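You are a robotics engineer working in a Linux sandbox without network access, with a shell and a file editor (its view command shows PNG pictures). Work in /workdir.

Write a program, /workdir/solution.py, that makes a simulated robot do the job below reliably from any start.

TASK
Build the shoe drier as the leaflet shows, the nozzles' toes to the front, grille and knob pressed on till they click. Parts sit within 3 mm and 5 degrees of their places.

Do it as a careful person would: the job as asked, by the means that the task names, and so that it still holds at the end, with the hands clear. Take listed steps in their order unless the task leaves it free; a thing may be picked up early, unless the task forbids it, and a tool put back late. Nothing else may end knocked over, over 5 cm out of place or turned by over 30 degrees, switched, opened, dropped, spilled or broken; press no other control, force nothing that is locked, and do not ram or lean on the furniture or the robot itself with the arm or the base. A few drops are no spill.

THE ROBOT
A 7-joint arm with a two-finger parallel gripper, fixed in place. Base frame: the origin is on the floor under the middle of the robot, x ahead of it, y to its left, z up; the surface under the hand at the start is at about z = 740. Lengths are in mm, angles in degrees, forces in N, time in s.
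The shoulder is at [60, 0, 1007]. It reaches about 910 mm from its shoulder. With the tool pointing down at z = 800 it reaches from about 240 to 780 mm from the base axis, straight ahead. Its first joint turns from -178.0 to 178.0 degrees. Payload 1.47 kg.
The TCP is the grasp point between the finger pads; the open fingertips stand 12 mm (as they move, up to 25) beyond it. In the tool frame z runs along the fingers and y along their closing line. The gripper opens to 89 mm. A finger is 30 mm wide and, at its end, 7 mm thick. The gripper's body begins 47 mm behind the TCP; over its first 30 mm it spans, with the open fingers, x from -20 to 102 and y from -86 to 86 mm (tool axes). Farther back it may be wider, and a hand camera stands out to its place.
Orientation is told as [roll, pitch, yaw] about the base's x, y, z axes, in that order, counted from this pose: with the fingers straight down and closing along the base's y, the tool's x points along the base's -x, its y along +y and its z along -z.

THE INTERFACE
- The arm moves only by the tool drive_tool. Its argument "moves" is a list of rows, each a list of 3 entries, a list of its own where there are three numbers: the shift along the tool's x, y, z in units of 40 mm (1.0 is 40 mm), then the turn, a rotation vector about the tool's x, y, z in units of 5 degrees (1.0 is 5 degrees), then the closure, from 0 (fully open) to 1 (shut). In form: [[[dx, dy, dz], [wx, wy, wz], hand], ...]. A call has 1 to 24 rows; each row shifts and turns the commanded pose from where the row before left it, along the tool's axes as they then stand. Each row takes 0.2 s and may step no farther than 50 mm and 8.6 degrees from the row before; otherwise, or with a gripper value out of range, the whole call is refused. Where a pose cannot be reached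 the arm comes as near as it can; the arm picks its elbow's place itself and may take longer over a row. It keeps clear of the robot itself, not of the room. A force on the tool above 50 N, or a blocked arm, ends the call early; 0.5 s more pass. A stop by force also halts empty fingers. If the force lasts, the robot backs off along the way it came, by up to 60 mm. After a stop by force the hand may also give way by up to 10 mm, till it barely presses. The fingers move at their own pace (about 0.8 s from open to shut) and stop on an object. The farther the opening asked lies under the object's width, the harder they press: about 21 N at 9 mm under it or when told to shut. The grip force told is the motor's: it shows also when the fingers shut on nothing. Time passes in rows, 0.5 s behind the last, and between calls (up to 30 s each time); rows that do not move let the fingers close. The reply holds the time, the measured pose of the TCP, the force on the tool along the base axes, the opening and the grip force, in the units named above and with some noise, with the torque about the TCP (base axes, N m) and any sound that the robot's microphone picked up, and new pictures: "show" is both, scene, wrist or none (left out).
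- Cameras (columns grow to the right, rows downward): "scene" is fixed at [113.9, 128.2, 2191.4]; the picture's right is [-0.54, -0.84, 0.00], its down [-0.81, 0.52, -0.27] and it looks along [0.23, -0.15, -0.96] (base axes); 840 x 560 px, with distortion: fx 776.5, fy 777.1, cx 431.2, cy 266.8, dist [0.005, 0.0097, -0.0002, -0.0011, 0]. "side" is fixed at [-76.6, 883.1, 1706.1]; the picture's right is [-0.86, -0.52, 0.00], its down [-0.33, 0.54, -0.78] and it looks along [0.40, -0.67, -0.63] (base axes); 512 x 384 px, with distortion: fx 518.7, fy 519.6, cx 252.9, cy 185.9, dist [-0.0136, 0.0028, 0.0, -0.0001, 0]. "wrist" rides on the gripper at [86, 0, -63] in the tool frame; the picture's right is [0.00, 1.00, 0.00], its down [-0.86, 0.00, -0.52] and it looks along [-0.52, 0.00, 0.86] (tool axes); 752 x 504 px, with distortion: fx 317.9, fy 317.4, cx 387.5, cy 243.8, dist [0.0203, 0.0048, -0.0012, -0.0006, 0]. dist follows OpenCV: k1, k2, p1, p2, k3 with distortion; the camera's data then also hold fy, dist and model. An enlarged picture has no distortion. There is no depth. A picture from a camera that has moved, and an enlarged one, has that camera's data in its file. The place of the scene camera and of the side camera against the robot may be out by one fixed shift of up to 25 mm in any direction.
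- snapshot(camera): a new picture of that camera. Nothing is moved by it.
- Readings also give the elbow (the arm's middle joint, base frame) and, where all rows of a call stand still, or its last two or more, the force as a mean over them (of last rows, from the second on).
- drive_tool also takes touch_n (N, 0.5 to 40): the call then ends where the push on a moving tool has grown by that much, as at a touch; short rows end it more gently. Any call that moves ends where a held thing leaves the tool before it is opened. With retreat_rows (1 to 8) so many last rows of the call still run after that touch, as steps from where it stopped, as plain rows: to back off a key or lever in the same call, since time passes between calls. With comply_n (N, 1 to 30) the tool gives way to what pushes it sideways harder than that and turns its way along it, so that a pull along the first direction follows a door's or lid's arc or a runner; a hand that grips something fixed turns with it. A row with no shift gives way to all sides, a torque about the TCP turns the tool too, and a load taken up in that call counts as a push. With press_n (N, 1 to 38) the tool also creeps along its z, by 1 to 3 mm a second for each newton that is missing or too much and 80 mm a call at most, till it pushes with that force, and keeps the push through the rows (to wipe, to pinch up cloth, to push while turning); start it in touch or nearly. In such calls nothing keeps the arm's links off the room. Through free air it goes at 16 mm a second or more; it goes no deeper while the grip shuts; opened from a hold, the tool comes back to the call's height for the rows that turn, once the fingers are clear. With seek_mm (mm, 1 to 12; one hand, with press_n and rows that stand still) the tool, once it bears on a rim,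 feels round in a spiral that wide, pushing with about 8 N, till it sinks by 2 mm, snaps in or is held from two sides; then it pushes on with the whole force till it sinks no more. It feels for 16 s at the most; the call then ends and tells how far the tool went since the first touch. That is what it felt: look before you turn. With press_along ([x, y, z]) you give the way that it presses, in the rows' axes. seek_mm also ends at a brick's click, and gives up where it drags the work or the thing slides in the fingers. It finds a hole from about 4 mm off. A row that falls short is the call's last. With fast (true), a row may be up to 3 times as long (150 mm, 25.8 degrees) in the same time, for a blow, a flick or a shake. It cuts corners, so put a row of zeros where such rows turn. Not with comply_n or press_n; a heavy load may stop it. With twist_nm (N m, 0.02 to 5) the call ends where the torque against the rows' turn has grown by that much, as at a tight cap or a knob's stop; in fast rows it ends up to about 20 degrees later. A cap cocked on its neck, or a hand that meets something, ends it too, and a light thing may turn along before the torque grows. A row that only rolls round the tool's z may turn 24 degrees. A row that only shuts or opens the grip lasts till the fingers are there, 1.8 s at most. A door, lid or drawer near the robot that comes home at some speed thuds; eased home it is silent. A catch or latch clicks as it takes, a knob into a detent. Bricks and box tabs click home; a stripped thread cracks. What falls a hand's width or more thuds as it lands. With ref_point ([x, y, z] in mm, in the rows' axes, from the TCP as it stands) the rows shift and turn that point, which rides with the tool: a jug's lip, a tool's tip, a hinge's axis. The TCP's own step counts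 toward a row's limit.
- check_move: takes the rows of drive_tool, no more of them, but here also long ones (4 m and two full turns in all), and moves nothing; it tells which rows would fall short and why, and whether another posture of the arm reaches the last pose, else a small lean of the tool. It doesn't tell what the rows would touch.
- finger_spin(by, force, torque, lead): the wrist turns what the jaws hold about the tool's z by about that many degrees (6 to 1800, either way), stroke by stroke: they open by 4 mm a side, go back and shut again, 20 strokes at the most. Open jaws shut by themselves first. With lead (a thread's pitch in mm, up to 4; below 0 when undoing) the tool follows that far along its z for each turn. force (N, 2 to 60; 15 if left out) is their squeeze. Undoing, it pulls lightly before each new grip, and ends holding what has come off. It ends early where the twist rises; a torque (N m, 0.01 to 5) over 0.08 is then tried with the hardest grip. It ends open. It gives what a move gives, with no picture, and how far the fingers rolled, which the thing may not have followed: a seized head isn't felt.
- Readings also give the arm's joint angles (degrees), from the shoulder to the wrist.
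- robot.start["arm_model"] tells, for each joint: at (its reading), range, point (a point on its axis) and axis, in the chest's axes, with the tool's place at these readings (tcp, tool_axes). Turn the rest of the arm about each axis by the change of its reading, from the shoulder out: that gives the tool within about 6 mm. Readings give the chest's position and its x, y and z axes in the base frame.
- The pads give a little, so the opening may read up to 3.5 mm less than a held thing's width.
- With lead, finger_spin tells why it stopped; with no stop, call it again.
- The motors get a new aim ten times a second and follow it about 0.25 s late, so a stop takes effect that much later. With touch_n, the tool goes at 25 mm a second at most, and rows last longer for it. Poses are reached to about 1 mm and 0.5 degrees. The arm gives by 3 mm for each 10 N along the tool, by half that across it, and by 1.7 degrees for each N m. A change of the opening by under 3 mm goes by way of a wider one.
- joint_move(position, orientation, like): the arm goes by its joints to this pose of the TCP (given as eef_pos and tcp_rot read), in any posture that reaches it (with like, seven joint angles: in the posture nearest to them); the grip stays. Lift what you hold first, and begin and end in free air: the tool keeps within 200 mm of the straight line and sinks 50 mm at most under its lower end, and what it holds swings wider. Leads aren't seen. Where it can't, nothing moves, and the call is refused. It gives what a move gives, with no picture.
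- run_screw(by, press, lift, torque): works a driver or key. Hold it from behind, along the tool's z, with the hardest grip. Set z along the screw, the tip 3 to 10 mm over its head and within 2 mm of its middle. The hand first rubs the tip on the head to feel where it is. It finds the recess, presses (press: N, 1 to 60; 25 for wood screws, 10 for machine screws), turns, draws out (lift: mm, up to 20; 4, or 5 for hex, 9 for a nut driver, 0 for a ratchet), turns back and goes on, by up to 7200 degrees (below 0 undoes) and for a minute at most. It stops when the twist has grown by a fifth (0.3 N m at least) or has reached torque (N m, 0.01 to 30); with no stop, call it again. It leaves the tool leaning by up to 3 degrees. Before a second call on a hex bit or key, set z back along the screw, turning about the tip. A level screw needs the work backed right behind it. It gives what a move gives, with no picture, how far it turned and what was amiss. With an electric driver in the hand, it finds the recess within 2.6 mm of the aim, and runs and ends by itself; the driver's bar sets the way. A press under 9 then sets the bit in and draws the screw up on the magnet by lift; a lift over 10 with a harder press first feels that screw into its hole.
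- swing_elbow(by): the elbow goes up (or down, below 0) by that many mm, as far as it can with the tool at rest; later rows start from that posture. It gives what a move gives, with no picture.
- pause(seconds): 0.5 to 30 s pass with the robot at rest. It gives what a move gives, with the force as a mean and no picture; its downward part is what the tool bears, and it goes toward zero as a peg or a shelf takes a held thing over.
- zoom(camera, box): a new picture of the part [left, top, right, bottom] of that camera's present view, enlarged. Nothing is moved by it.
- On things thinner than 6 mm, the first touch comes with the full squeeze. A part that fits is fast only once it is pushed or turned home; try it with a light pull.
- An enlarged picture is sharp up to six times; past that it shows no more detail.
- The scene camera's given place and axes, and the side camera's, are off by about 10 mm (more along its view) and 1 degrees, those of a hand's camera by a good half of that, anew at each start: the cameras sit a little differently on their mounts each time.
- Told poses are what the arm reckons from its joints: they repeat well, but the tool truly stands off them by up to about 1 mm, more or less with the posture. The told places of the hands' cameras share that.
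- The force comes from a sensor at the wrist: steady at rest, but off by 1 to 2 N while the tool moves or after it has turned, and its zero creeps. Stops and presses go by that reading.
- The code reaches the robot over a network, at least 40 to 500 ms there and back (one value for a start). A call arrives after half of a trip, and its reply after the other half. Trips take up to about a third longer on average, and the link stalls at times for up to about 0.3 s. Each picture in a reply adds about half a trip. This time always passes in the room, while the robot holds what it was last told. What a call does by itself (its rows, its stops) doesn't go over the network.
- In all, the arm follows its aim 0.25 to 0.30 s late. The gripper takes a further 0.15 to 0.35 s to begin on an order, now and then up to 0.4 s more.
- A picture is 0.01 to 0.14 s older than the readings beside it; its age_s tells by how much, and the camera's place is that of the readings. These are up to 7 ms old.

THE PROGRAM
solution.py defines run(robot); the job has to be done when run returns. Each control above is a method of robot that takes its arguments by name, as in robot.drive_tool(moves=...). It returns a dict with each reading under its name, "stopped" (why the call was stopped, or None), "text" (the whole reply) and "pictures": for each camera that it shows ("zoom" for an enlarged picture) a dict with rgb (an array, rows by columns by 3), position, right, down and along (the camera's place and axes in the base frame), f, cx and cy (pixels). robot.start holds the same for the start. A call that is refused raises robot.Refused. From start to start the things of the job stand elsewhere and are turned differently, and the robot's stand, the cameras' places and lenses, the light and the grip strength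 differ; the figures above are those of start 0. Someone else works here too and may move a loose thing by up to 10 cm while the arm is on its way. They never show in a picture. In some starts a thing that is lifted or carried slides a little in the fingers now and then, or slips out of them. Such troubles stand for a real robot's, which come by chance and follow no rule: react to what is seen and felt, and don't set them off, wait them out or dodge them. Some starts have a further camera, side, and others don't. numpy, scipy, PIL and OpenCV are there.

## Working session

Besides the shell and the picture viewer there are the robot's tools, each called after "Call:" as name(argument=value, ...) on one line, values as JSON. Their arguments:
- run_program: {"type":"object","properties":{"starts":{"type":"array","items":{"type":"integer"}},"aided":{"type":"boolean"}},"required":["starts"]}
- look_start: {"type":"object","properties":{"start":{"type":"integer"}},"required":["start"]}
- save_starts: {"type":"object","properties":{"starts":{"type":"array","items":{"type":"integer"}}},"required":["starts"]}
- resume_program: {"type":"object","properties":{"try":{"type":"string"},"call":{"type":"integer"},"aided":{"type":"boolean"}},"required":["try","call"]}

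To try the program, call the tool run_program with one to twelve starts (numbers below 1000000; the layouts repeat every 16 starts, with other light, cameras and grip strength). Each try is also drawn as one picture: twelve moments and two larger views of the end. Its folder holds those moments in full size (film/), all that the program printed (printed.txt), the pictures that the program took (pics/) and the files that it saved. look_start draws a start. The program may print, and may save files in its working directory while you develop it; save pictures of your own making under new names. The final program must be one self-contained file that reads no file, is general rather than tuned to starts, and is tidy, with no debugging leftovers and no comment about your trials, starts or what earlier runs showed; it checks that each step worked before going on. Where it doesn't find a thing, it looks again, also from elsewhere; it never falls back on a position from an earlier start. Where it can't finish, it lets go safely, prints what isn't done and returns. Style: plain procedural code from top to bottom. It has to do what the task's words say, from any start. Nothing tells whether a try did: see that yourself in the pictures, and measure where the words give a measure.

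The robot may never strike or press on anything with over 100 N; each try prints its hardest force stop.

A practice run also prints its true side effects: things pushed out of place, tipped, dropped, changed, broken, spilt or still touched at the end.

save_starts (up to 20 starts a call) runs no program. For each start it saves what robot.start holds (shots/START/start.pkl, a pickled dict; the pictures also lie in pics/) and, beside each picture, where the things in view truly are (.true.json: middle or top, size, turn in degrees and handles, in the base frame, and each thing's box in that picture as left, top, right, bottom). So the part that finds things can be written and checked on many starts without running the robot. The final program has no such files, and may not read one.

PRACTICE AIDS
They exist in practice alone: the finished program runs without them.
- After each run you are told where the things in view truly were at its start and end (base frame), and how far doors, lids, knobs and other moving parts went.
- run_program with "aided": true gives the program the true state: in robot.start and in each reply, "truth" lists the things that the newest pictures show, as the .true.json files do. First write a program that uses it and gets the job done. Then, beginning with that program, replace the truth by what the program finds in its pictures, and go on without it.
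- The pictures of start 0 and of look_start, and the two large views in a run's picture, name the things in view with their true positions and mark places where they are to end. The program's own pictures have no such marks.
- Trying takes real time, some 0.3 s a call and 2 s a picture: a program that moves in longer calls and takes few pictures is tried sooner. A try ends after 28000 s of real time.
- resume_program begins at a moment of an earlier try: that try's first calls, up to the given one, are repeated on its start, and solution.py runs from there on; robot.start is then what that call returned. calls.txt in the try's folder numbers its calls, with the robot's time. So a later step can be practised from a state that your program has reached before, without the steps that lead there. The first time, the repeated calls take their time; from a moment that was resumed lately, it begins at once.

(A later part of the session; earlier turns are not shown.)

Call:
run_program(starts=[28,36,50,33,37,38,39,42,43,44,45,46])

```text
start 28: the program ran to its end; ended at 828 s after 570 calls; force stops 0; side effects: none; picture: runs/018_start28/film.png
truly, at the start (base frame, mm): drip collar middle [512.0, 496.0, 748.0], turned -98.0 degrees; air tube middle [652.0, 445.0, 792.0], turned 83.0 degrees; nozzle middle [400.0, -175.0, 784.0], turned -90.0 degrees; drip collar middle [351.0, 269.0, 758.0], turned -144.0 degrees; air tube middle [666.0, 360.0, 792.0], turned -131.0 degrees; nozzle middle [400.0, -285.0, 784.0], turned -90.0 degrees; drip collar middle [368.0, 430.0, 758.0], turned -152.0 degrees; air tube middle [636.0, 274.0, 792.0], turned -19.0 degrees; riser tube middle [539.0, -354.0, 782.0], turned 36.0 degrees; nozzle middle [515.0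, -175.0, 784.0], turned -90.0 degrees; drip collar middle [465.0, 290.0, 758.0], turned 24.0 degrees; air tube middle [583.0, 425.0, 792.0], turned 138.0 degrees; riser tube middle [745.0, -266.0, 758.0], turned 90.0 degrees; nozzle middle [515.0, -285.0, 784.0], turned -90.0 degrees; charcoal cartridge middle [341.0, -112.0, 772.0], turned -13.0 degrees; charcoal cartridge middle [399.0, -20.0, 772.0], turned 15.0 degrees
truly, at the end (base frame, mm): drip collar middle [507.0, -60.0, 803.0], turned 112.0 degrees; air tube middle [508.0, -60.0, 845.0], turned 32.0 degrees; nozzle middle [496.0, -60.0, 906.0], turned -90.0 degrees; drip collar middle [597.0, 161.0, 803.0], turned -178.0 degrees; air tube middle [507.0, 160.0, 845.0], turned -146.0 degrees; nozzle middle [586.0, -59.0, 956.0], turned -90.0 degrees; drip collar middle [598.0, -60.0, 803.0], turned 127.0 degrees; air tube middle [597.0, 160.0, 845.0], turned -34.0 degrees; riser tube middle [597.0, 161.0, 905.0], turned 87.0 degrees; nozzle middle [495.0, 160.0, 906.0], turned -90.0 degrees; drip collar middle [506.0, 161.0, 803.0], turned 53.0 degrees; air tube middle [597.0, -59.0, 845.0], turned 93.0 degrees; riser tube middle [597.0, -59.0, 905.0], turned 36.0 degrees; nozzle middle [585.0, 161.0, 956.0], turned -90.0 degrees; charcoal cartridge middle [516.0, 4.0, 817.0], turned 2.0 degrees; charcoal cartridge middle [516.0, 96.0, 817.0], turned 30.0 degrees
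The shoe drier is built.

start 36: the program ran to its end; ended at 788 s after 540 calls; force stops 0; side effects: none; picture: runs/018_start36/film.png
truly, at the start (base frame, mm): drip collar middle [41.0, 443.0, 758.0], turned -134.0 degrees; air tube middle [197.0, 766.0, 758.0], turned -139.0 degrees; nozzle middle [477.0, 88.0, 784.0], turned -45.0 degrees; drip collar middle [59.0, 611.0, 748.0], turned -53.0 degrees; air tube middle [112.0, 415.0, 792.0], turned -133.0 degrees; nozzle middle [555.0, 11.0, 784.0], turned -45.0 degrees; drip collar middle [-18.0, 494.0, 755.0], turned -74.0 degrees; air tube middle [292.0, 639.0, 792.0], turned 121.0 degrees; riser tube middle [619.0, 216.0, 782.0], turned 16.0 degrees; nozzle middle [559.0, 170.0, 784.0], turned -45.0 degrees; drip collar middle [204.0, 518.0, 758.0], turned -136.0 degrees; air tube middle [308.0, 511.0, 792.0], turned 151.0 degrees; riser tube middle [609.0, -32.0, 782.0], turned -13.0 degrees; nozzle middle [636.0, 92.0, 784.0], turned -45.0 degrees; charcoal cartridge middle [410.0, 139.0, 772.0], turned 64.0 degrees; charcoal cartridge middle [457.0, 158.0, 772.0], turned 35.0 degrees
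truly, at the end (base frame, mm): drip collar middle [536.0, 309.0, 803.0], turned 136.0 degrees; air tube middle [380.0, 465.0, 845.0], turned -134.0 degrees; nozzle middle [464.0, 238.0, 906.0], turned -45.0 degrees; drip collar middle [471.0, 245.0, 803.0], turned 157.0 degrees; air tube middle [316.0, 402.0, 845.0], turned -163.0 degrees; nozzle middle [527.0, 301.0, 956.0], turned -44.0 degrees; drip collar middle [316.0, 402.0, 803.0], turned 164.0 degrees; air tube middle [536.0, 309.0, 845.0], turned 76.0 degrees; riser tube middle [536.0, 309.0, 905.0], turned 30.0 degrees; nozzle middle [308.0, 394.0, 906.0], turned -46.0 degrees; drip collar middle [380.0, 465.0, 803.0], turned -151.0 degrees; air tube middle [472.0, 246.0, 845.0], turned 76.0 degrees; riser tube middle [380.0, 465.0, 905.0], turned 47.0 degrees; nozzle middle [372.0, 457.0, 956.0], turned -46.0 degrees; charcoal cartridge middle [368.0, 363.0, 817.0], turned 94.0 degrees; charcoal cartridge middle [432.0, 297.0, 817.0], turned 20.0 degrees
The shoe drier is built.

start 50: the program ran to its end; ended at 960 s after 617 calls; force stops 0; side effects: none; picture: runs/018_start50/film.png
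truly, at the start (base frame, mm): drip collar middle [474.0, 485.0, 758.0], turned -168.0 degrees; air tube middle [735.0, 315.0, 792.0], turned -158.0 degrees; nozzle middle [479.0, -113.0, 783.0], turned 152.0 degrees; drip collar middle [622.0, 550.0, 748.0], turned -143.0 degrees; air tube middle [552.0, 296.0, 792.0], turned 80.0 degrees; nozzle middle [500.0, -235.0, 784.0], turned -90.0 degrees; drip collar middle [725.0, 480.0, 758.0], turned -115.0 degrees; air tube middle [655.0, 296.0, 792.0], turned -91.0 degrees; riser tube middle [722.0, -149.0, 782.0], turned -21.0 degrees; nozzle middle [572.0, -143.0, 769.0], turned 153.0 degrees; drip collar middle [553.0, 392.0, 758.0], turned 160.0 degrees; air tube middle [429.0, 359.0, 792.0], turned 158.0 degrees; riser tube middle [458.0, -303.0, 782.0], turned -57.0 degrees; nozzle middle [615.0, -235.0, 784.0], turned -90.0 degrees; charcoal cartridge middle [769.0, 89.0, 772.0], turned -95.0 degrees; charcoal cartridge middle [454.0, 0.0, 772.0], turned -33.0 degrees
truly, at the end (base frame, mm): drip collar middle [697.0, 210.0, 803.0], turned -168.0 degrees; air tube middle [606.0, -10.0, 845.0], turned 171.0 degrees; nozzle middle [685.0, 209.0, 956.0], turned -90.0 degrees; drip collar middle [607.0, 210.0, 803.0], turned 112.0 degrees; air tube middle [697.0, 210.0, 845.0], turned 65.0 degrees; nozzle middle [595.0, -11.0, 906.0], turned -89.0 degrees; drip collar middle [606.0, -10.0, 803.0], turned 21.0 degrees; air tube middle [607.0, 210.0, 845.0], turned -106.0 degrees; riser tube middle [697.0, 209.0, 905.0], turned 10.0 degrees; nozzle middle [686.0, -11.0, 956.0], turned -89.0 degrees; drip collar middle [698.0, -10.0, 803.0], turned 100.0 degrees; air tube middle [697.0, -10.0, 845.0], turned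 113.0 degrees; riser tube middle [697.0, -11.0, 905.0], turned -28.0 degrees; nozzle middle [596.0, 209.0, 906.0], turned -91.0 degrees; charcoal cartridge middle [615.0, 54.0, 817.0], turned -95.0 degrees; charcoal cartridge middle [616.0, 146.0, 817.0], turned -19.0 degrees
The shoe drier is built.

start 33: the program ran to its end; ended at 1940 s after 1215 calls; force stops 0; side effects: none; picture: runs/018_start33/film.png
truly, at the start (base frame, mm): drip collar middle [430.0, 537.0, 748.0], turned -139.0 degrees; air tube middle [587.0, 504.0, 792.0], turned 149.0 degrees; nozzle middle [350.0, -125.0, 784.0], turned -90.0 degrees; drip collar middle [298.0, 443.0, 758.0], turned 67.0 degrees; air tube middle [313.0, 371.0, 792.0], turned -3.0 degrees; nozzle middle [350.0, -235.0, 784.0], turned -90.0 degrees; drip collar middle [572.0, 434.0, 758.0], turned -2.0 degrees; air tube middle [406.0, 433.0, 792.0], turned -33.0 degrees; riser tube middle [463.0, -326.0, 772.0], turned -169.0 degrees; nozzle middle [465.0, -125.0, 784.0], turned -90.0 degrees; drip collar middle [646.0, 396.0, 754.0], turned 13.0 degrees; air tube middle [345.0, 531.0, 782.0], turned -103.0 degrees; riser tube middle [589.0, -105.0, 782.0], turned -89.0 degrees; nozzle middle [465.0, -235.0, 784.0], turned -90.0 degrees; charcoal cartridge middle [281.0, -134.0, 772.0], turned -170.0 degrees; charcoal cartridge middle [285.0, -175.0, 772.0], turned 27.0 degrees
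truly, at the end (base frame, mm): drip collar middle [456.0, -10.0, 803.0], turned 100.0 degrees; air tube middle [457.0, -10.0, 845.0], turned 113.0 degrees; nozzle middle [446.0, -11.0, 906.0], turned -90.0 degrees; drip collar middle [547.0, 211.0, 803.0], turned -24.0 degrees; air tube middle [547.0, -9.0, 845.0], turned -63.0 degrees; nozzle middle [536.0, -10.0, 956.0], turned -89.0 degrees; drip collar middle [547.0, -11.0, 803.0], turned -152.0 degrees; air tube middle [456.0, 210.0, 845.0], turned -48.0 degrees; riser tube middle [547.0, -9.0, 905.0], turned -124.0 degrees; nozzle middle [445.0, 210.0, 906.0], turned -89.0 degrees; drip collar middle [457.0, 209.0, 803.0], turned -94.0 degrees; air tube middle [548.0, 210.0, 845.0], turned -133.0 degrees; riser tube middle [548.0, 209.0, 905.0], turned -44.0 degrees; nozzle middle [536.0, 209.0, 956.0], turned -90.0 degrees; charcoal cartridge middle [465.0, 54.0, 817.0], turned -170.0 degrees; charcoal cartridge middle [466.0, 146.0, 817.0], turned 132.0 degrees
Not done, still to be fitted: filter, grille

start 37: the program ran to its end; ended at 780 s after 542 calls; force stops 0; side effects: none; picture: runs/018_start37/film.png
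truly, at the start (base frame, mm): drip collar middle [338.0, 409.0, 748.0], turned 131.0 degrees; air tube middle [524.0, 348.0, 792.0], turned 67.0 degrees; nozzle middle [350.0, -275.0, 784.0], turned -90.0 degrees; drip collar middle [336.0, 234.0, 758.0], turned 110.0 degrees; air tube middle [607.0, 297.0, 792.0], turned 83.0 degrees; nozzle middle [350.0, -385.0, 784.0], turned -90.0 degrees; drip collar middle [431.0, 364.0, 757.0], turned -131.0 degrees; air tube middle [513.0, 254.0, 792.0], turned 178.0 degrees; riser tube middle [575.0, -309.0, 782.0], turned 24.0 degrees; nozzle middle [465.0, -275.0, 784.0], turned -90.0 degrees; drip collar middle [436.0, 196.0, 758.0], turned 32.0 degrees; air tube middle [534.0, 140.0, 792.0], turned -43.0 degrees; riser tube middle [644.0, -376.0, 772.0], turned 1.0 degrees; nozzle middle [465.0, -385.0, 784.0], turned -90.0 degrees; charcoal cartridge middle [285.0, 136.0, 772.0], turned 176.0 degrees; charcoal cartridge middle [540.0, -413.0, 772.0], turned 160.0 degrees
truly, at the end (base frame, mm): drip collar middle [546.0, 60.0, 803.0], turned 117.0 degrees; air tube middle [457.0, 61.0, 845.0], turned 52.0 degrees; nozzle middle [446.0, -160.0, 906.0], turned -90.0 degrees; drip collar middle [548.0, -159.0, 803.0], turned 50.0 degrees; air tube middle [547.0, -159.0, 845.0], turned 38.0 degrees; nozzle middle [536.0, -159.0, 956.0], turned -89.0 degrees; drip collar middle [458.0, -160.0, 803.0], turned 135.0 degrees; air tube middle [547.0, 61.0, 845.0], turned 148.0 degrees; riser tube middle [547.0, 60.0, 905.0], turned 54.0 degrees; nozzle middle [445.0, 60.0, 906.0], turned -90.0 degrees; drip collar middle [456.0, 61.0, 803.0], turned 17.0 degrees; air tube middle [458.0, -160.0, 845.0], turned -134.0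 degrees; riser tube middle [548.0, -158.0, 905.0], turned 15.0 degrees; nozzle middle [535.0, 61.0, 956.0], turned -90.0 degrees; charcoal cartridge middle [467.0, -3.0, 817.0], turned 146.0 degrees; charcoal cartridge middle [467.0, -96.0, 817.0], turned -170.0 degrees
The shoe drier is built.

start 38: the program ran to its end; ended at 1109 s after 770 calls; force stops 0; side effects: none; picture: runs/018_start38/film.png
truly, at the start (base frame, mm): drip collar middle [328.0, 421.0, 758.0], turned 146.0 degrees; air tube middle [651.0, 254.0, 792.0], turned 101.0 degrees; nozzle middle [400.0, -175.0, 784.0], turned -90.0 degrees; drip collar middle [644.0, 343.0, 758.0], turned 25.0 degrees; air tube middle [378.0, 506.0, 782.0], turned 46.0 degrees; nozzle middle [387.0, -282.0, 784.0], turned 67.0 degrees; drip collar middle [485.0, 447.0, 758.0], turned -67.0 degrees; air tube middle [571.0, 273.0, 792.0], turned 77.0 degrees; riser tube middle [425.0, -352.0, 782.0], turned -154.0 degrees; nozzle middle [515.0, -175.0, 784.0], turned -90.0 degrees; drip collar middle [520.0, 353.0, 758.0], turned -97.0 degrees; air tube middle [620.0, 485.0, 782.0], turned 140.0 degrees; riser tube middle [478.0, -426.0, 758.0], turned 176.0 degrees; nozzle middle [515.0, -285.0, 784.0], turned -90.0 degrees; charcoal cartridge middle [346.0, -109.0, 772.0], turned -116.0 degrees; charcoal cartridge middle [433.0, -54.0, 772.0], turned 121.0 degrees
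truly, at the end (base frame, mm): drip collar middle [508.0, -59.0, 803.0], turned 177.0 degrees; air tube middle [508.0, 161.0, 845.0], turned 86.0 degrees; nozzle middle [496.0, 161.0, 906.0], turned -89.0 degrees; drip collar middle [598.0, -60.0, 803.0], turned -34.0 degrees; air tube middle [596.0, -60.0, 845.0], turned -13.0 degrees; nozzle middle [586.0, 160.0, 956.0], turned -89.0 degrees; drip collar middle [597.0, 161.0, 803.0], turned -96.0 degrees; air tube middle [598.0, 160.0, 845.0], turned 62.0 degrees; riser tube middle [598.0, 160.0, 905.0], turned -88.0 degrees; nozzle middle [585.0, -60.0, 956.0], turned -89.0 degrees; drip collar middle [508.0, 161.0, 803.0], turned -23.0 degrees; air tube middle [508.0, -60.0, 845.0], turned 50.0 degrees; riser tube middle [597.0, -60.0, 905.0], turned -141.0 degrees; nozzle middle [496.0, -59.0, 906.0], turned -90.0 degrees; charcoal cartridge middle [517.0, 96.0, 817.0], turned -86.0 degrees; charcoal cartridge middle [516.0, 5.0, 817.0], turned 121.0 degrees
The shoe drier is built.

start 39: the program ran to its end; ended at 1007 s after 624 calls; force stops 0; side effects: none; picture: runs/018_start39/film.png
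truly, at the start (base frame, mm): drip collar middle [454.0, 503.0, 748.0], turned -114.0 degrees; air tube middle [568.0, 483.0, 782.0], turned 58.0 degrees; nozzle middle [500.0, -175.0, 784.0], turned -90.0 degrees; drip collar middle [744.0, 266.0, 758.0], turned -114.0 degrees; air tube middle [633.0, 349.0, 792.0], turned 5.0 degrees; nozzle middle [485.0, -276.0, 784.0], turned 124.0 degrees; drip collar middle [565.0, 410.0, 758.0], turned -90.0 degrees; air tube middle [476.0, 246.0, 792.0], turned -151.0 degrees; riser tube middle [839.0, -293.0, 758.0], turned 80.0 degrees; nozzle middle [615.0, -175.0, 784.0], turned -90.0 degrees; drip collar middle [730.0, 421.0, 758.0], turned 8.0 degrees; air tube middle [662.0, 486.0, 782.0], turned 106.0 degrees; riser tube middle [609.0, -343.0, 782.0], turned -91.0 degrees; nozzle middle [615.0, -285.0, 784.0], turned -90.0 degrees; charcoal cartridge middle [614.0, 267.0, 772.0], turned -6.0 degrees; charcoal cartridge middle [444.0, 49.0, 772.0], turned 109.0 degrees
truly, at the end (base frame, mm): drip collar middle [697.0, 161.0, 803.0], turned -145.0 degrees; air tube middle [607.0, 160.0, 845.0], turned 29.0 degrees; nozzle middle [597.0, -60.0, 906.0], turned -91.0 degrees; drip collar middle [607.0, 160.0, 803.0], turned -84.0 degrees; air tube middle [697.0, -59.0, 845.0], turned -28.0 degrees; nozzle middle [686.0, -59.0, 956.0], turned -92.0 degrees; drip collar middle [698.0, -60.0, 803.0], turned 135.0 degrees; air tube middle [698.0, 160.0, 845.0], turned -166.0 degrees; riser tube middle [698.0, -59.0, 905.0], turned 19.0 degrees; nozzle middle [595.0, 160.0, 906.0], turned -90.0 degrees; drip collar middle [608.0, -60.0, 803.0], turned -21.0 degrees; air tube middle [608.0, -60.0, 845.0], turned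 60.0 degrees; riser tube middle [697.0, 161.0, 905.0], turned -1.0 degrees; nozzle middle [685.0, 160.0, 956.0], turned -90.0 degrees; charcoal cartridge middle [615.0, 96.0, 817.0], turned -21.0 degrees; charcoal cartridge middle [616.0, 4.0, 817.0], turned 109.0 degrees
The shoe drier is built.

start 42: the program ran to its end; ended at 773 s after 549 calls; force stops 0; side effects: none; picture: runs/018_start42/film.png
truly, at the start (base frame, mm): drip collar middle [642.0, 318.0, 758.0], turned -172.0 degrees; air tube middle [379.0, 373.0, 792.0], turned -72.0 degrees; nozzle middle [400.0, -225.0, 784.0], turned -90.0 degrees; drip collar middle [339.0, 282.0, 758.0], turned -69.0 degrees; air tube middle [720.0, 246.0, 782.0], turned 178.0 degrees; nozzle middle [400.0, -335.0, 784.0], turned -90.0 degrees; drip collar middle [401.0, 444.0, 748.0], turned 27.0 degrees; air tube middle [330.0, -7.0, 792.0], turned -178.0 degrees; riser tube middle [460.0, -475.0, 758.0], turned 173.0 degrees; nozzle middle [515.0, -225.0, 784.0], turned -90.0 degrees; drip collar middle [545.0, 254.0, 758.0], turned -114.0 degrees; air tube middle [629.0, 186.0, 792.0], turned -111.0 degrees; riser tube middle [670.0, -383.0, 782.0], turned 159.0 degrees; nozzle middle [515.0, -335.0, 784.0], turned -90.0 degrees; charcoal cartridge middle [309.0, -88.0, 762.0], turned 34.0 degrees; charcoal cartridge middle [442.0, -275.0, 772.0], turned 104.0 degrees
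truly, at the end (base frame, mm): drip collar middle [597.0, 111.0, 803.0], turned -164.0 degrees; air tube middle [507.0, 111.0, 845.0], turned -103.0 degrees; nozzle middle [496.0, -109.0, 906.0], turned -90.0 degrees; drip collar middle [508.0, 111.0, 803.0], turned -39.0 degrees; air tube middle [508.0, -109.0, 845.0], turned 72.0 degrees; nozzle middle [585.0, -109.0, 956.0], turned -90.0 degrees; drip collar middle [507.0, -110.0, 803.0], turned -123.0 degrees; air tube middle [598.0, 111.0, 845.0], turned -162.0 degrees; riser tube middle [596.0, -109.0, 905.0], turned -47.0 degrees; nozzle middle [495.0, 111.0, 906.0], turned -90.0 degrees; drip collar middle [598.0, -110.0, 803.0], turned -159.0 degrees; air tube middle [596.0, -110.0, 845.0], turned -148.0 degrees; riser tube middle [598.0, 111.0, 905.0], turned -155.0 degrees; nozzle middle [586.0, 111.0, 956.0], turned -91.0 degrees; charcoal cartridge middle [516.0, 47.0, 817.0], turned 94.0 degrees; charcoal cartridge middle [516.0, -45.0, 817.0], turned 179.0 degrees
The shoe drier is built.

start 43: the program ran to its end; ended at 906 s after 589 calls; force stops 0; side effects: none; picture: runs/018_start43/film.png
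truly, at the start (base frame, mm): drip collar middle [448.0, 487.0, 748.0], turned -22.0 degrees; air tube middle [438.0, 344.0, 792.0], turned -174.0 degrees; nozzle middle [400.0, -175.0, 784.0], turned -90.0 degrees; drip collar middle [353.0, 384.0, 758.0], turned -54.0 degrees; air tube middle [359.0, 530.0, 757.0], turned 176.0 degrees; nozzle middle [400.0, -285.0, 784.0], turned -90.0 degrees; drip collar middle [351.0, 241.0, 758.0], turned -102.0 degrees; air tube middle [554.0, 339.0, 792.0], turned -180.0 degrees; riser tube middle [399.0, -100.0, 782.0], turned -159.0 degrees; nozzle middle [498.0, -180.0, 783.0], turned 129.0 degrees; drip collar middle [623.0, 390.0, 758.0], turned -158.0 degrees; air tube middle [545.0, 522.0, 758.0], turned 177.0 degrees; riser tube middle [660.0, -334.0, 782.0], turned 145.0 degrees; nozzle middle [515.0, -285.0, 784.0], turned -90.0 degrees; charcoal cartridge middle [315.0, -18.0, 762.0], turned -49.0 degrees; charcoal cartridge middle [711.0, -201.0, 762.0], turned 86.0 degrees
truly, at the end (base frame, mm): drip collar middle [507.0, -59.0, 803.0], turned -67.0 degrees; air tube middle [507.0, 161.0, 845.0], turned 155.0 degrees; nozzle middle [496.0, 161.0, 906.0], turned -91.0 degrees; drip collar middle [597.0, -60.0, 803.0], turned -92.0 degrees; air tube middle [597.0, -60.0, 845.0], turned 122.0 degrees; nozzle middle [587.0, 161.0, 956.0], turned -90.0 degrees; drip collar middle [507.0, 160.0, 803.0], turned -58.0 degrees; air tube middle [507.0, -60.0, 845.0], turned 158.0 degrees; riser tube middle [597.0, -59.0, 905.0], turned -144.0 degrees; nozzle middle [584.0, -59.0, 956.0], turned -92.0 degrees; drip collar middle [597.0, 160.0, 803.0], turned -144.0 degrees; air tube middle [597.0, 161.0, 845.0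], turned 164.0 degrees; riser tube middle [598.0, 161.0, 905.0], turned -170.0 degrees; nozzle middle [495.0, -59.0, 906.0], turned -89.0 degrees; charcoal cartridge middle [516.0, 4.0, 817.0], turned -49.0 degrees; charcoal cartridge middle [515.0, 96.0, 817.0], turned 116.0 degrees
The shoe drier is built.

start 44: the program ran to its end; ended at 902 s after 611 calls; force stops 0; side effects: none; picture: runs/018_start44/film.png
truly, at the start (base frame, mm): drip collar middle [512.0, 496.0, 748.0], turned -98.0 degrees; air tube middle [652.0, 445.0, 792.0], turned 83.0 degrees; nozzle middle [400.0, -175.0, 784.0], turned -90.0 degrees; drip collar middle [351.0, 269.0, 758.0], turned -144.0 degrees; air tube middle [666.0, 360.0, 792.0], turned -131.0 degrees; nozzle middle [400.0, -285.0, 784.0], turned -90.0 degrees; drip collar middle [368.0, 430.0, 758.0], turned -152.0 degrees; air tube middle [636.0, 274.0, 792.0], turned -19.0 degrees; riser tube middle [539.0, -354.0, 782.0], turned 36.0 degrees; nozzle middle [515.0, -175.0, 784.0], turned -90.0 degrees; drip collar middle [465.0, 290.0, 758.0], turned 24.0 degrees; air tube middle [583.0, 425.0, 792.0], turned 138.0 degrees; riser tube middle [745.0, -265.0, 758.0], turned 90.0 degrees; nozzle middle [515.0, -285.0, 784.0], turned -90.0 degrees; charcoal cartridge middle [341.0, -112.0, 772.0], turned -13.0 degrees; charcoal cartridge middle [399.0, -20.0, 772.0], turned 15.0 degrees
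truly, at the end (base frame, mm): drip collar middle [507.0, -61.0, 803.0], turned 106.0 degrees; air tube middle [508.0, -59.0, 845.0], turned 38.0 degrees; nozzle middle [496.0, -59.0, 906.0], turned -90.0 degrees; drip collar middle [598.0, 160.0, 803.0], turned -178.0 degrees; air tube middle [598.0, 160.0, 845.0], turned -150.0 degrees; nozzle middle [584.0, -60.0, 956.0], turned -90.0 degrees; drip collar middle [597.0, -60.0, 803.0], turned 133.0 degrees; air tube middle [598.0, -60.0, 845.0], turned -49.0 degrees; riser tube middle [599.0, 160.0, 905.0], turned 81.0 degrees; nozzle middle [496.0, 161.0, 906.0], turned -89.0 degrees; drip collar middle [508.0, 161.0, 803.0], turned 54.0 degrees; air tube middle [508.0, 161.0, 845.0], turned 107.0 degrees; riser tube middle [597.0, -60.0, 905.0], turned -94.0 degrees; nozzle middle [587.0, 160.0, 956.0], turned -89.0 degrees; charcoal cartridge middle [516.0, 5.0, 817.0], turned 2.0 degrees; charcoal cartridge middle [516.0, 97.0, 817.0], turned 31.0 degrees
The shoe drier is built.

start 45: the program ran to its end; ended at 759 s after 541 calls; force stops 0; side effects: none; picture: runs/018_start45/film.png
truly, at the start (base frame, mm): drip collar middle [340.0, 422.0, 758.0], turned -8.0 degrees; air tube middle [420.0, 509.0, 782.0], turned 31.0 degrees; nozzle middle [400.0, -175.0, 784.0], turned -90.0 degrees; drip collar middle [377.0, 322.0, 758.0], turned -90.0 degrees; air tube middle [467.0, 439.0, 792.0], turned 171.0 degrees; nozzle middle [400.0, -285.0, 784.0], turned -90.0 degrees; drip collar middle [472.0, 355.0, 758.0], turned 132.0 degrees; air tube middle [610.0, 428.0, 792.0], turned 176.0 degrees; riser tube middle [512.0, -357.0, 782.0], turned 102.0 degrees; nozzle middle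 [515.0, -175.0, 784.0], turned -90.0 degrees; drip collar middle [683.0, 359.0, 756.0], turned 35.0 degrees; air tube middle [547.0, 258.0, 792.0], turned 165.0 degrees; riser tube middle [410.0, -68.0, 782.0], turned -160.0 degrees; nozzle middle [515.0, -285.0, 784.0], turned -90.0 degrees; charcoal cartridge middle [315.0, -206.0, 762.0], turned -159.0 degrees; charcoal cartridge middle [458.0, -221.0, 772.0], turned -85.0 degrees
truly, at the end (base frame, mm): drip collar middle [507.0, 161.0, 803.0], turned -38.0 degrees; air tube middle [507.0, 160.0, 845.0], turned -14.0 degrees; nozzle middle [496.0, -59.0, 906.0], turned -90.0 degrees; drip collar middle [597.0, 160.0, 803.0], turned -120.0 degrees; air tube middle [598.0, -60.0, 845.0], turned 125.0 degrees; nozzle middle [586.0, -59.0, 956.0], turned -91.0 degrees; drip collar middle [598.0, -60.0, 803.0], turned 71.0 degrees; air tube middle [507.0, -60.0, 845.0], turned 131.0 degrees; riser tube middle [598.0, 160.0, 905.0], turned 162.0 degrees; nozzle middle [496.0, 160.0, 906.0], turned -90.0 degrees; drip collar middle [506.0, -60.0, 803.0], turned 65.0 degrees; air tube middle [597.0, 160.0, 845.0], turned 150.0 degrees; riser tube middle [598.0, -60.0, 905.0], turned -115.0 degrees; nozzle middle [586.0, 161.0, 956.0], turned -91.0 degrees; charcoal cartridge middle [515.0, 97.0, 817.0], turned -130.0 degrees; charcoal cartridge middle [515.0, 4.0, 817.0], turned 5.0 degrees
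The shoe drier is built.

start 46: the program ran to its end; ended at 836 s after 560 calls; force stops 0; side effects: none; picture: runs/018_start46/film.png
truly, at the start (base frame, mm): drip collar middle [393.0, 365.0, 757.0], turned 176.0 degrees; air tube middle [628.0, 221.0, 792.0], turned 179.0 degrees; nozzle middle [400.0, -275.0, 784.0], turned -90.0 degrees; drip collar middle [322.0, 240.0, 757.0], turned -20.0 degrees; air tube middle [525.0, 224.0, 792.0], turned 119.0 degrees; nozzle middle [400.0, -385.0, 784.0], turned -90.0 degrees; drip collar middle [643.0, 332.0, 758.0], turned -115.0 degrees; air tube middle [521.0, 405.0, 757.0], turned 0.0 degrees; riser tube middle [641.0, -423.0, 782.0], turned -8.0 degrees; nozzle middle [515.0, -275.0, 784.0], turned -90.0 degrees; drip collar middle [607.0, 148.0, 758.0], turned 109.0 degrees; air tube middle [328.0, 102.0, 792.0], turned 84.0 degrees; riser tube middle [707.0, -350.0, 772.0], turned -114.0 degrees; nozzle middle [515.0, -385.0, 784.0], turned -90.0 degrees; charcoal cartridge middle [443.0, 151.0, 772.0], turned -76.0 degrees; charcoal cartridge middle [430.0, -332.0, 772.0], turned -162.0 degrees
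truly, at the end (base frame, mm): drip collar middle [598.0, -160.0, 803.0], turned 66.0 degrees; air tube middle [507.0, -160.0, 845.0], turned 149.0 degrees; nozzle middle [496.0, -160.0, 906.0], turned -90.0 degrees; drip collar middle [507.0, 60.0, 803.0], turned 25.0 degrees; air tube middle [598.0, -160.0, 845.0], turned 75.0 degrees; nozzle middle [586.0, -160.0, 956.0], turned -90.0 degrees; drip collar middle [597.0, 60.0, 803.0], turned -130.0 degrees; air tube middle [597.0, 61.0, 845.0], turned 28.0 degrees; riser tube middle [598.0, -160.0, 905.0], turned 7.0 degrees; nozzle middle [495.0, 61.0, 906.0], turned -91.0 degrees; drip collar middle [508.0, -160.0, 803.0], turned -26.0 degrees; air tube middle [507.0, 60.0, 845.0], turned 85.0 degrees; riser tube middle [597.0, 61.0, 905.0], turned -84.0 degrees; nozzle middle [585.0, 61.0, 956.0], turned -90.0 degrees; charcoal cartridge middle [517.0, -3.0, 817.0], turned -91.0 degrees; charcoal cartridge middle [516.0, -96.0, 817.0], turned -87.0 degrees
The shoe drier is built.
```

```bash
cd /workdir; cat dev/sum.sh; sh dev/sum.sh 018 170 14
```

```text
#!/bin/sh
for d in /workdir/runs/$1*; do echo "== $(basename $d): $(head -c 300 $d/printed.txt | tr '\n' ' ')"; grep -E "FAILED|GONE|NO |STOPPED|ROUND|SURVEY.*'|sought|pressed|pop|thud|crack|END" $d/log.txt | cut -c1-${2:-130} | head -${3:-24}; done
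== 018_start28: The shoe drier is built. 
570  827.6 END cpu 92.40
== 018_start33: Not done, still to be fitted: filter, grille 
143  203.1 STOPPED refused it found no way there; nothing moved
545  792.7 NO PLAN 1
558  811.2 ROUND 3 {}
558  811.2 NO PLAN 1
571  839.9 ROUND 3 {'grille': 1}
613  887.7 SURVEY 10 {'grille': 1}
653  938.8 SURVEY 20 {'grille': 1}
693 1010.4 SURVEY 30 {'grille': 1}
693 1010.4 NO PLAN 1
706 1051.5 ROUND 3 {}
720 1082.2 NO PLAN 0
733 1099.9 ROUND 3 {}
741 1122.5 FAILED
754 1136.4 GONE filter [281.1  194.08 778.85] 0.00 s103.jpg
== 018_start36: The shoe drier is built. 
540  787.6 END cpu 102.22
== 018_start37: The shoe drier is built. 
542  780.0 END cpu 105.38
== 018_start38: The shoe drier is built. 
251  349.9 SOUND [heard: thud]
252  350.9 STOPPED the held thing left the tool; the commanded pose is now the measured one
252  350.9 FAILED
267  366.7 ROUND 3 {}
481  666.3 STOPPED stopped in row 5: the held thing left the tool; the commanded pose is now the measured one
481  666.3 FAILED
496  682.7 ROUND 3 {}
559  799.7 FAILED
572  811.2 GONE nozzle [ 375.87 -277.89  749.48] 0.05 s091.jpg
572  811.2 ROUND 3 {}
586  843.0 NO TOOL
586  843.0 FAILED
609  870.3 ROUND 3 {}
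672  974.4 FAILED
== 018_start39: The shoe drier is built. 
443  698.2 STOPPED refused it found no way there; nothing moved
458  738.6 sought 10.26
465  765.0 sought 9.86
466  767.2 FAILED
489  799.2 ROUND 3 {}
623 1007.1 END cpu 94.81
== 018_start42: The shoe drier is built. 
422  593.3 STOPPED refused it found no way there; nothing moved
435  620.1 STOPPED stopped in row 8: it sank and bears again, or is held from two sides; the commanded pose is now the measured one
435  620.1 sought -0.40
548  772.8 END cpu 91.69
== 018_start43: The shoe drier is built. 
192  297.9 GONE air tube [359.12 544.09 754.65] 0.21 s026.jpg
192  297.9 FAILED
205  312.5 ROUND 3 {}
316  490.7 STOPPED stopped in row 7: the held thing left the tool; the commanded pose is now the measured one
318  494.1 FAILED
331  509.2 ROUND 3 {}
371  574.7 STOPPED refused it found no way there; nothing moved
588  905.9 END cpu 106.98
== 018_start44: The shoe drier is built. 
114  170.1 SOUND [heard: pop]
119  179.4 pressed [0.53 0.04 0.18] [-0.50 0.10 1.10] True
185  277.2 FAILED
198  292.7 GONE knob [390.01  27.33 749.25] 0.00 s023.jpg
198  292.7 ROUND 3 {}
453  674.5 NO TOOL
453  674.5 FAILED
454  676.5 NO TOOL
477  709.3 ROUND 3 {}
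611  902.1 END cpu 100.62
== 018_start45: The shoe drier is built. 
541  759.4 END cpu 81.64
== 018_start46: The shoe drier is built. 
120  189.0 GONE collar [392.01 367.19 739.62] 0.24 s011.jpg
120  189.0 FAILED
133  202.2 ROUND 3 {}
560  836.4 END cpu 100.49
== 018_start50: The shoe drier is built. 
143  223.1 STOPPED stopped in row 8: it sank and bears again, or is held from two sides; the commanded pose is now the measured one
143  223.1 sought -0.53
305  471.6 STOPPED refused it found no way there; nothing moved
569  886.2 STOPPED refused it found no way there; nothing moved
615  959.9 END cpu 107.36
```

```bash
cd /workdir && grep -v " fit \|stray" runs/018_start33/log.txt | awk '$1>=60 && $1<=125 || $1>=540 && $1<=760' | cut -c1-170
```

```text
 67   73.6 SURVEY 10 {}
 67   73.6 PLAN 0 filter [322.67 303.81 750.  ] 2.22 12.00 False
 76  101.8 see filter 1.00 [-0.36  0.66 -0.  ] 0.00 s001.jpg
 80  108.4 closed 61.90 61.00 [-0.18  0.36  1.46] [ 0.05 -0.    0.24] [0.40 -0.10 1.20] 27.80
 82  110.2 grip filter [0.99 0.97 0.94] [-0.34 -0.64  0.01] [-0.09  0.16 -0.21] s002.jpg
 86  115.7 grip filter [0.99 0.97 0.94] [-0.02 -0.06  0.09] [0.18 0.27 0.15] s003.jpg
 87  115.7 seat base 0.99 134 [ 1.03  0.61 -0.01] [-0.18  0.17  0.08] s004.jpg
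 89  121.3 lowered [ 0.69  0.12 -0.08] [-0.20 0.00 0.40] True
 92  124.4 see filter 1.00 [0.29 0.01 0.  ] 0.00 s005.jpg
 92  124.4 LEFT 0 0.29 0.10
 92  124.4 PLAN 1 grille [336.1  180.16 750.  ] 3.18 0.00 False
100  135.9 see grille 1.00 [-0.06  0.86 -0.  ] 0.00 s006.jpg
104  142.7 closed 54.90 54.00 [-0.34  0.18 -0.33] [ 0.3  -0.2   0.02] [0.20 0.00 0.50] 28.10
106  144.7 grip grille [0.95 0.95 0.92] [-0.46 -0.62 -0.04] [ 0.07  0.29 -0.06] s007.jpg
110  149.3 grip grille [0.90 0.88 0.85] [-0.02  0.05 -0.02] [-0.06 -0.02 -0.06] s008.jpg
111  149.3 seat base 0.97 73 [-0.11  0.12 -0.47] [-0.07 -0.05 -0.03] s009.jpg
113  156.2 SOUND [heard: snap]
113  156.2 lowered [-0.07  0.25  0.15] [0.10 0.30 -1.00] True
116  159.5 see grille 0.88 [0.17 0.41 0.  ] 0.00 s010.jpg
116  159.5 LEFT 1 0.44 0.13
116  159.5 PLAN 2 cartridge [ 284.2  -175.76  750.  ] 0.92 0.00 False
125  174.2 see cartridge 0.96 [1.18 0.13 0.  ] 0.00 s011.jpg
545  792.7 INSPECT 4 knob [0.  0.  3.4] 0.90 0.30 0.00
545  792.7 INSPECT 3 cartridge [0.   0.   3.24] 0.92 0.69 0.00
545  792.7 INSPECT 2 cartridge [-0.    0.    1.37] 0.86 0.38 0.00
545  792.7 INSPECT 13 riser [-0.  -0.  -5.5] 0.94 1.37 0.00
545  792.7 INSPECT 14 riser [  0.     0.   -19.66] 0.80 1.25 0.00
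545  792.7 INSPECT 5 collar [-0.   -0.   -5.15] 0.73 0.80 0.00
545  792.7 INSPECT 6 collar [ 0.    0.   -5.57] 0.84 0.41 0.00
545  792.7 INSPECT 8 collar [ 0.   -0.   -4.54] 0.87 0.73 0.00
545  792.7 INSPECT 7 collar [-0.    0.   -2.17] 0.80 0.62 0.00
545  792.7 INSPECT 9 air tube [ 0.    0.   -2.84] 0.79 0.77 0.00
545  792.7 INSPECT 12 air tube [ 0.   0.  -4.5] 0.78 0.48 0.00
545  792.7 INSPECT 11 air tube [0.   0.   3.52] 0.76 0.65 0.00
545  792.7 INSPECT 10 air tube [0.   0.   3.25] 0.74 1.23 0.00
545  792.7 INSPECT 1 grille [ 0.    0.   -0.15] 0.28 0.36 0.15
545  792.7 INSPECT 15 nozzle [0.   0.   1.02] 0.92 0.08 1.02
545  792.7 INSPECT 17 nozzle [0.   0.   0.25] 0.75 1.29 0.25
545  792.7 INSPECT 18 nozzle [0.67 0.79 1.17] 0.72 1.20 1.56
545  792.7 INSPECT 16 nozzle [-0.   -0.   -0.29] 0.85 0.88 0.29
545  792.7 views [s096.jpg s097.jpg s098.jpg]
545  792.7 NO PLAN 1
558  811.2 in seat grille 0.18
558  811.2 ROUND 3 {}
558  811.2 NO PLAN 1
571  839.9 in seat grille 0.00
571  839.9 ROUND 3 {'grille': 1}
613  887.7 SURVEY 10 {'grille': 1}
653  938.8 SURVEY 20 {'grille': 1}
693 1010.4 SURVEY 30 {'grille': 1}
693 1010.4 NO PLAN 1
706 1051.5 in seat grille 0.22
706 1051.5 ROUND 3 {}
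720 1082.2 INSPECT 4 knob [ 0.   -0.   -0.87] 0.89 0.28 0.00
720 1082.2 INSPECT 3 cartridge [-0.    0.   -5.75] 0.86 0.36 0.00
720 1082.2 INSPECT 2 cartridge [-0.    0.    5.31] 0.88 0.14 0.00
720 1082.2 INSPECT 13 riser [-0.   -0.   -4.24] 0.86 1.57 0.00
720 1082.2 INSPECT 14 riser [0.   0.   0.81] 0.82 1.19 0.00
720 1082.2 INSPECT 5 collar [ 0.22 -3.06 -3.77] 0.77 1.32 3.07
720 1082.2 INSPECT 6 collar [ 0.    0.   -2.33] 0.82 0.53 0.00
720 1082.2 INSPECT 8 collar [ 0.   -0.   -1.27] 0.90 0.59 0.00
720 1082.2 INSPECT 7 collar [-0.   -0.   -1.31] 0.84 0.86 0.00
720 1082.2 INSPECT 0 filter [-0.   0.   0.1] 0.18 0.95 0.10
720 1082.2 INSPECT 9 air tube [ 2.3   0.31 -4.69] 0.75 1.55 2.32
720 1082.2 INSPECT 12 air tube [-0.02  1.   -5.85] 0.74 1.47 1.00
720 1082.2 INSPECT 11 air tube [-0.    0.   -0.83] 0.77 0.39 0.00
720 1082.2 INSPECT 10 air tube [  0.     0.   -10.37] 0.78 1.04 0.00
720 1082.2 INSPECT 15 nozzle [0. 0. 1.] 0.88 0.31 1.00
720 1082.2 INSPECT 17 nozzle [0.   0.   0.33] 0.79 1.53 0.33
720 1082.2 INSPECT 18 nozzle [0.   0.   0.82] 0.77 1.00 0.82
720 1082.2 INSPECT 16 nozzle [-0.    0.   -0.08] 0.86 1.16 0.08
720 1082.2 views [s099.jpg s100.jpg s101.jpg]
720 1082.2 NO PLAN 0
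733 1099.9 in seat filter 0.40
733 1099.9 ROUND 3 {}
733 1099.9 PLAN 0 filter [279.58 192.92 779.19] 6.87 35.00 True
741 1122.5 see filter 0.87 [ 1.52  1.16 -0.34] 19.35 s102.jpg
741 1122.5 NO: the part is not as planned
741 1122.5 FAILED
754 1136.4 GONE filter [281.1  194.08 778.85] 0.00 s103.jpg
754 1136.4 in seat filter 0.00
754 1136.4 ROUND 3 {'filter': 1}
```

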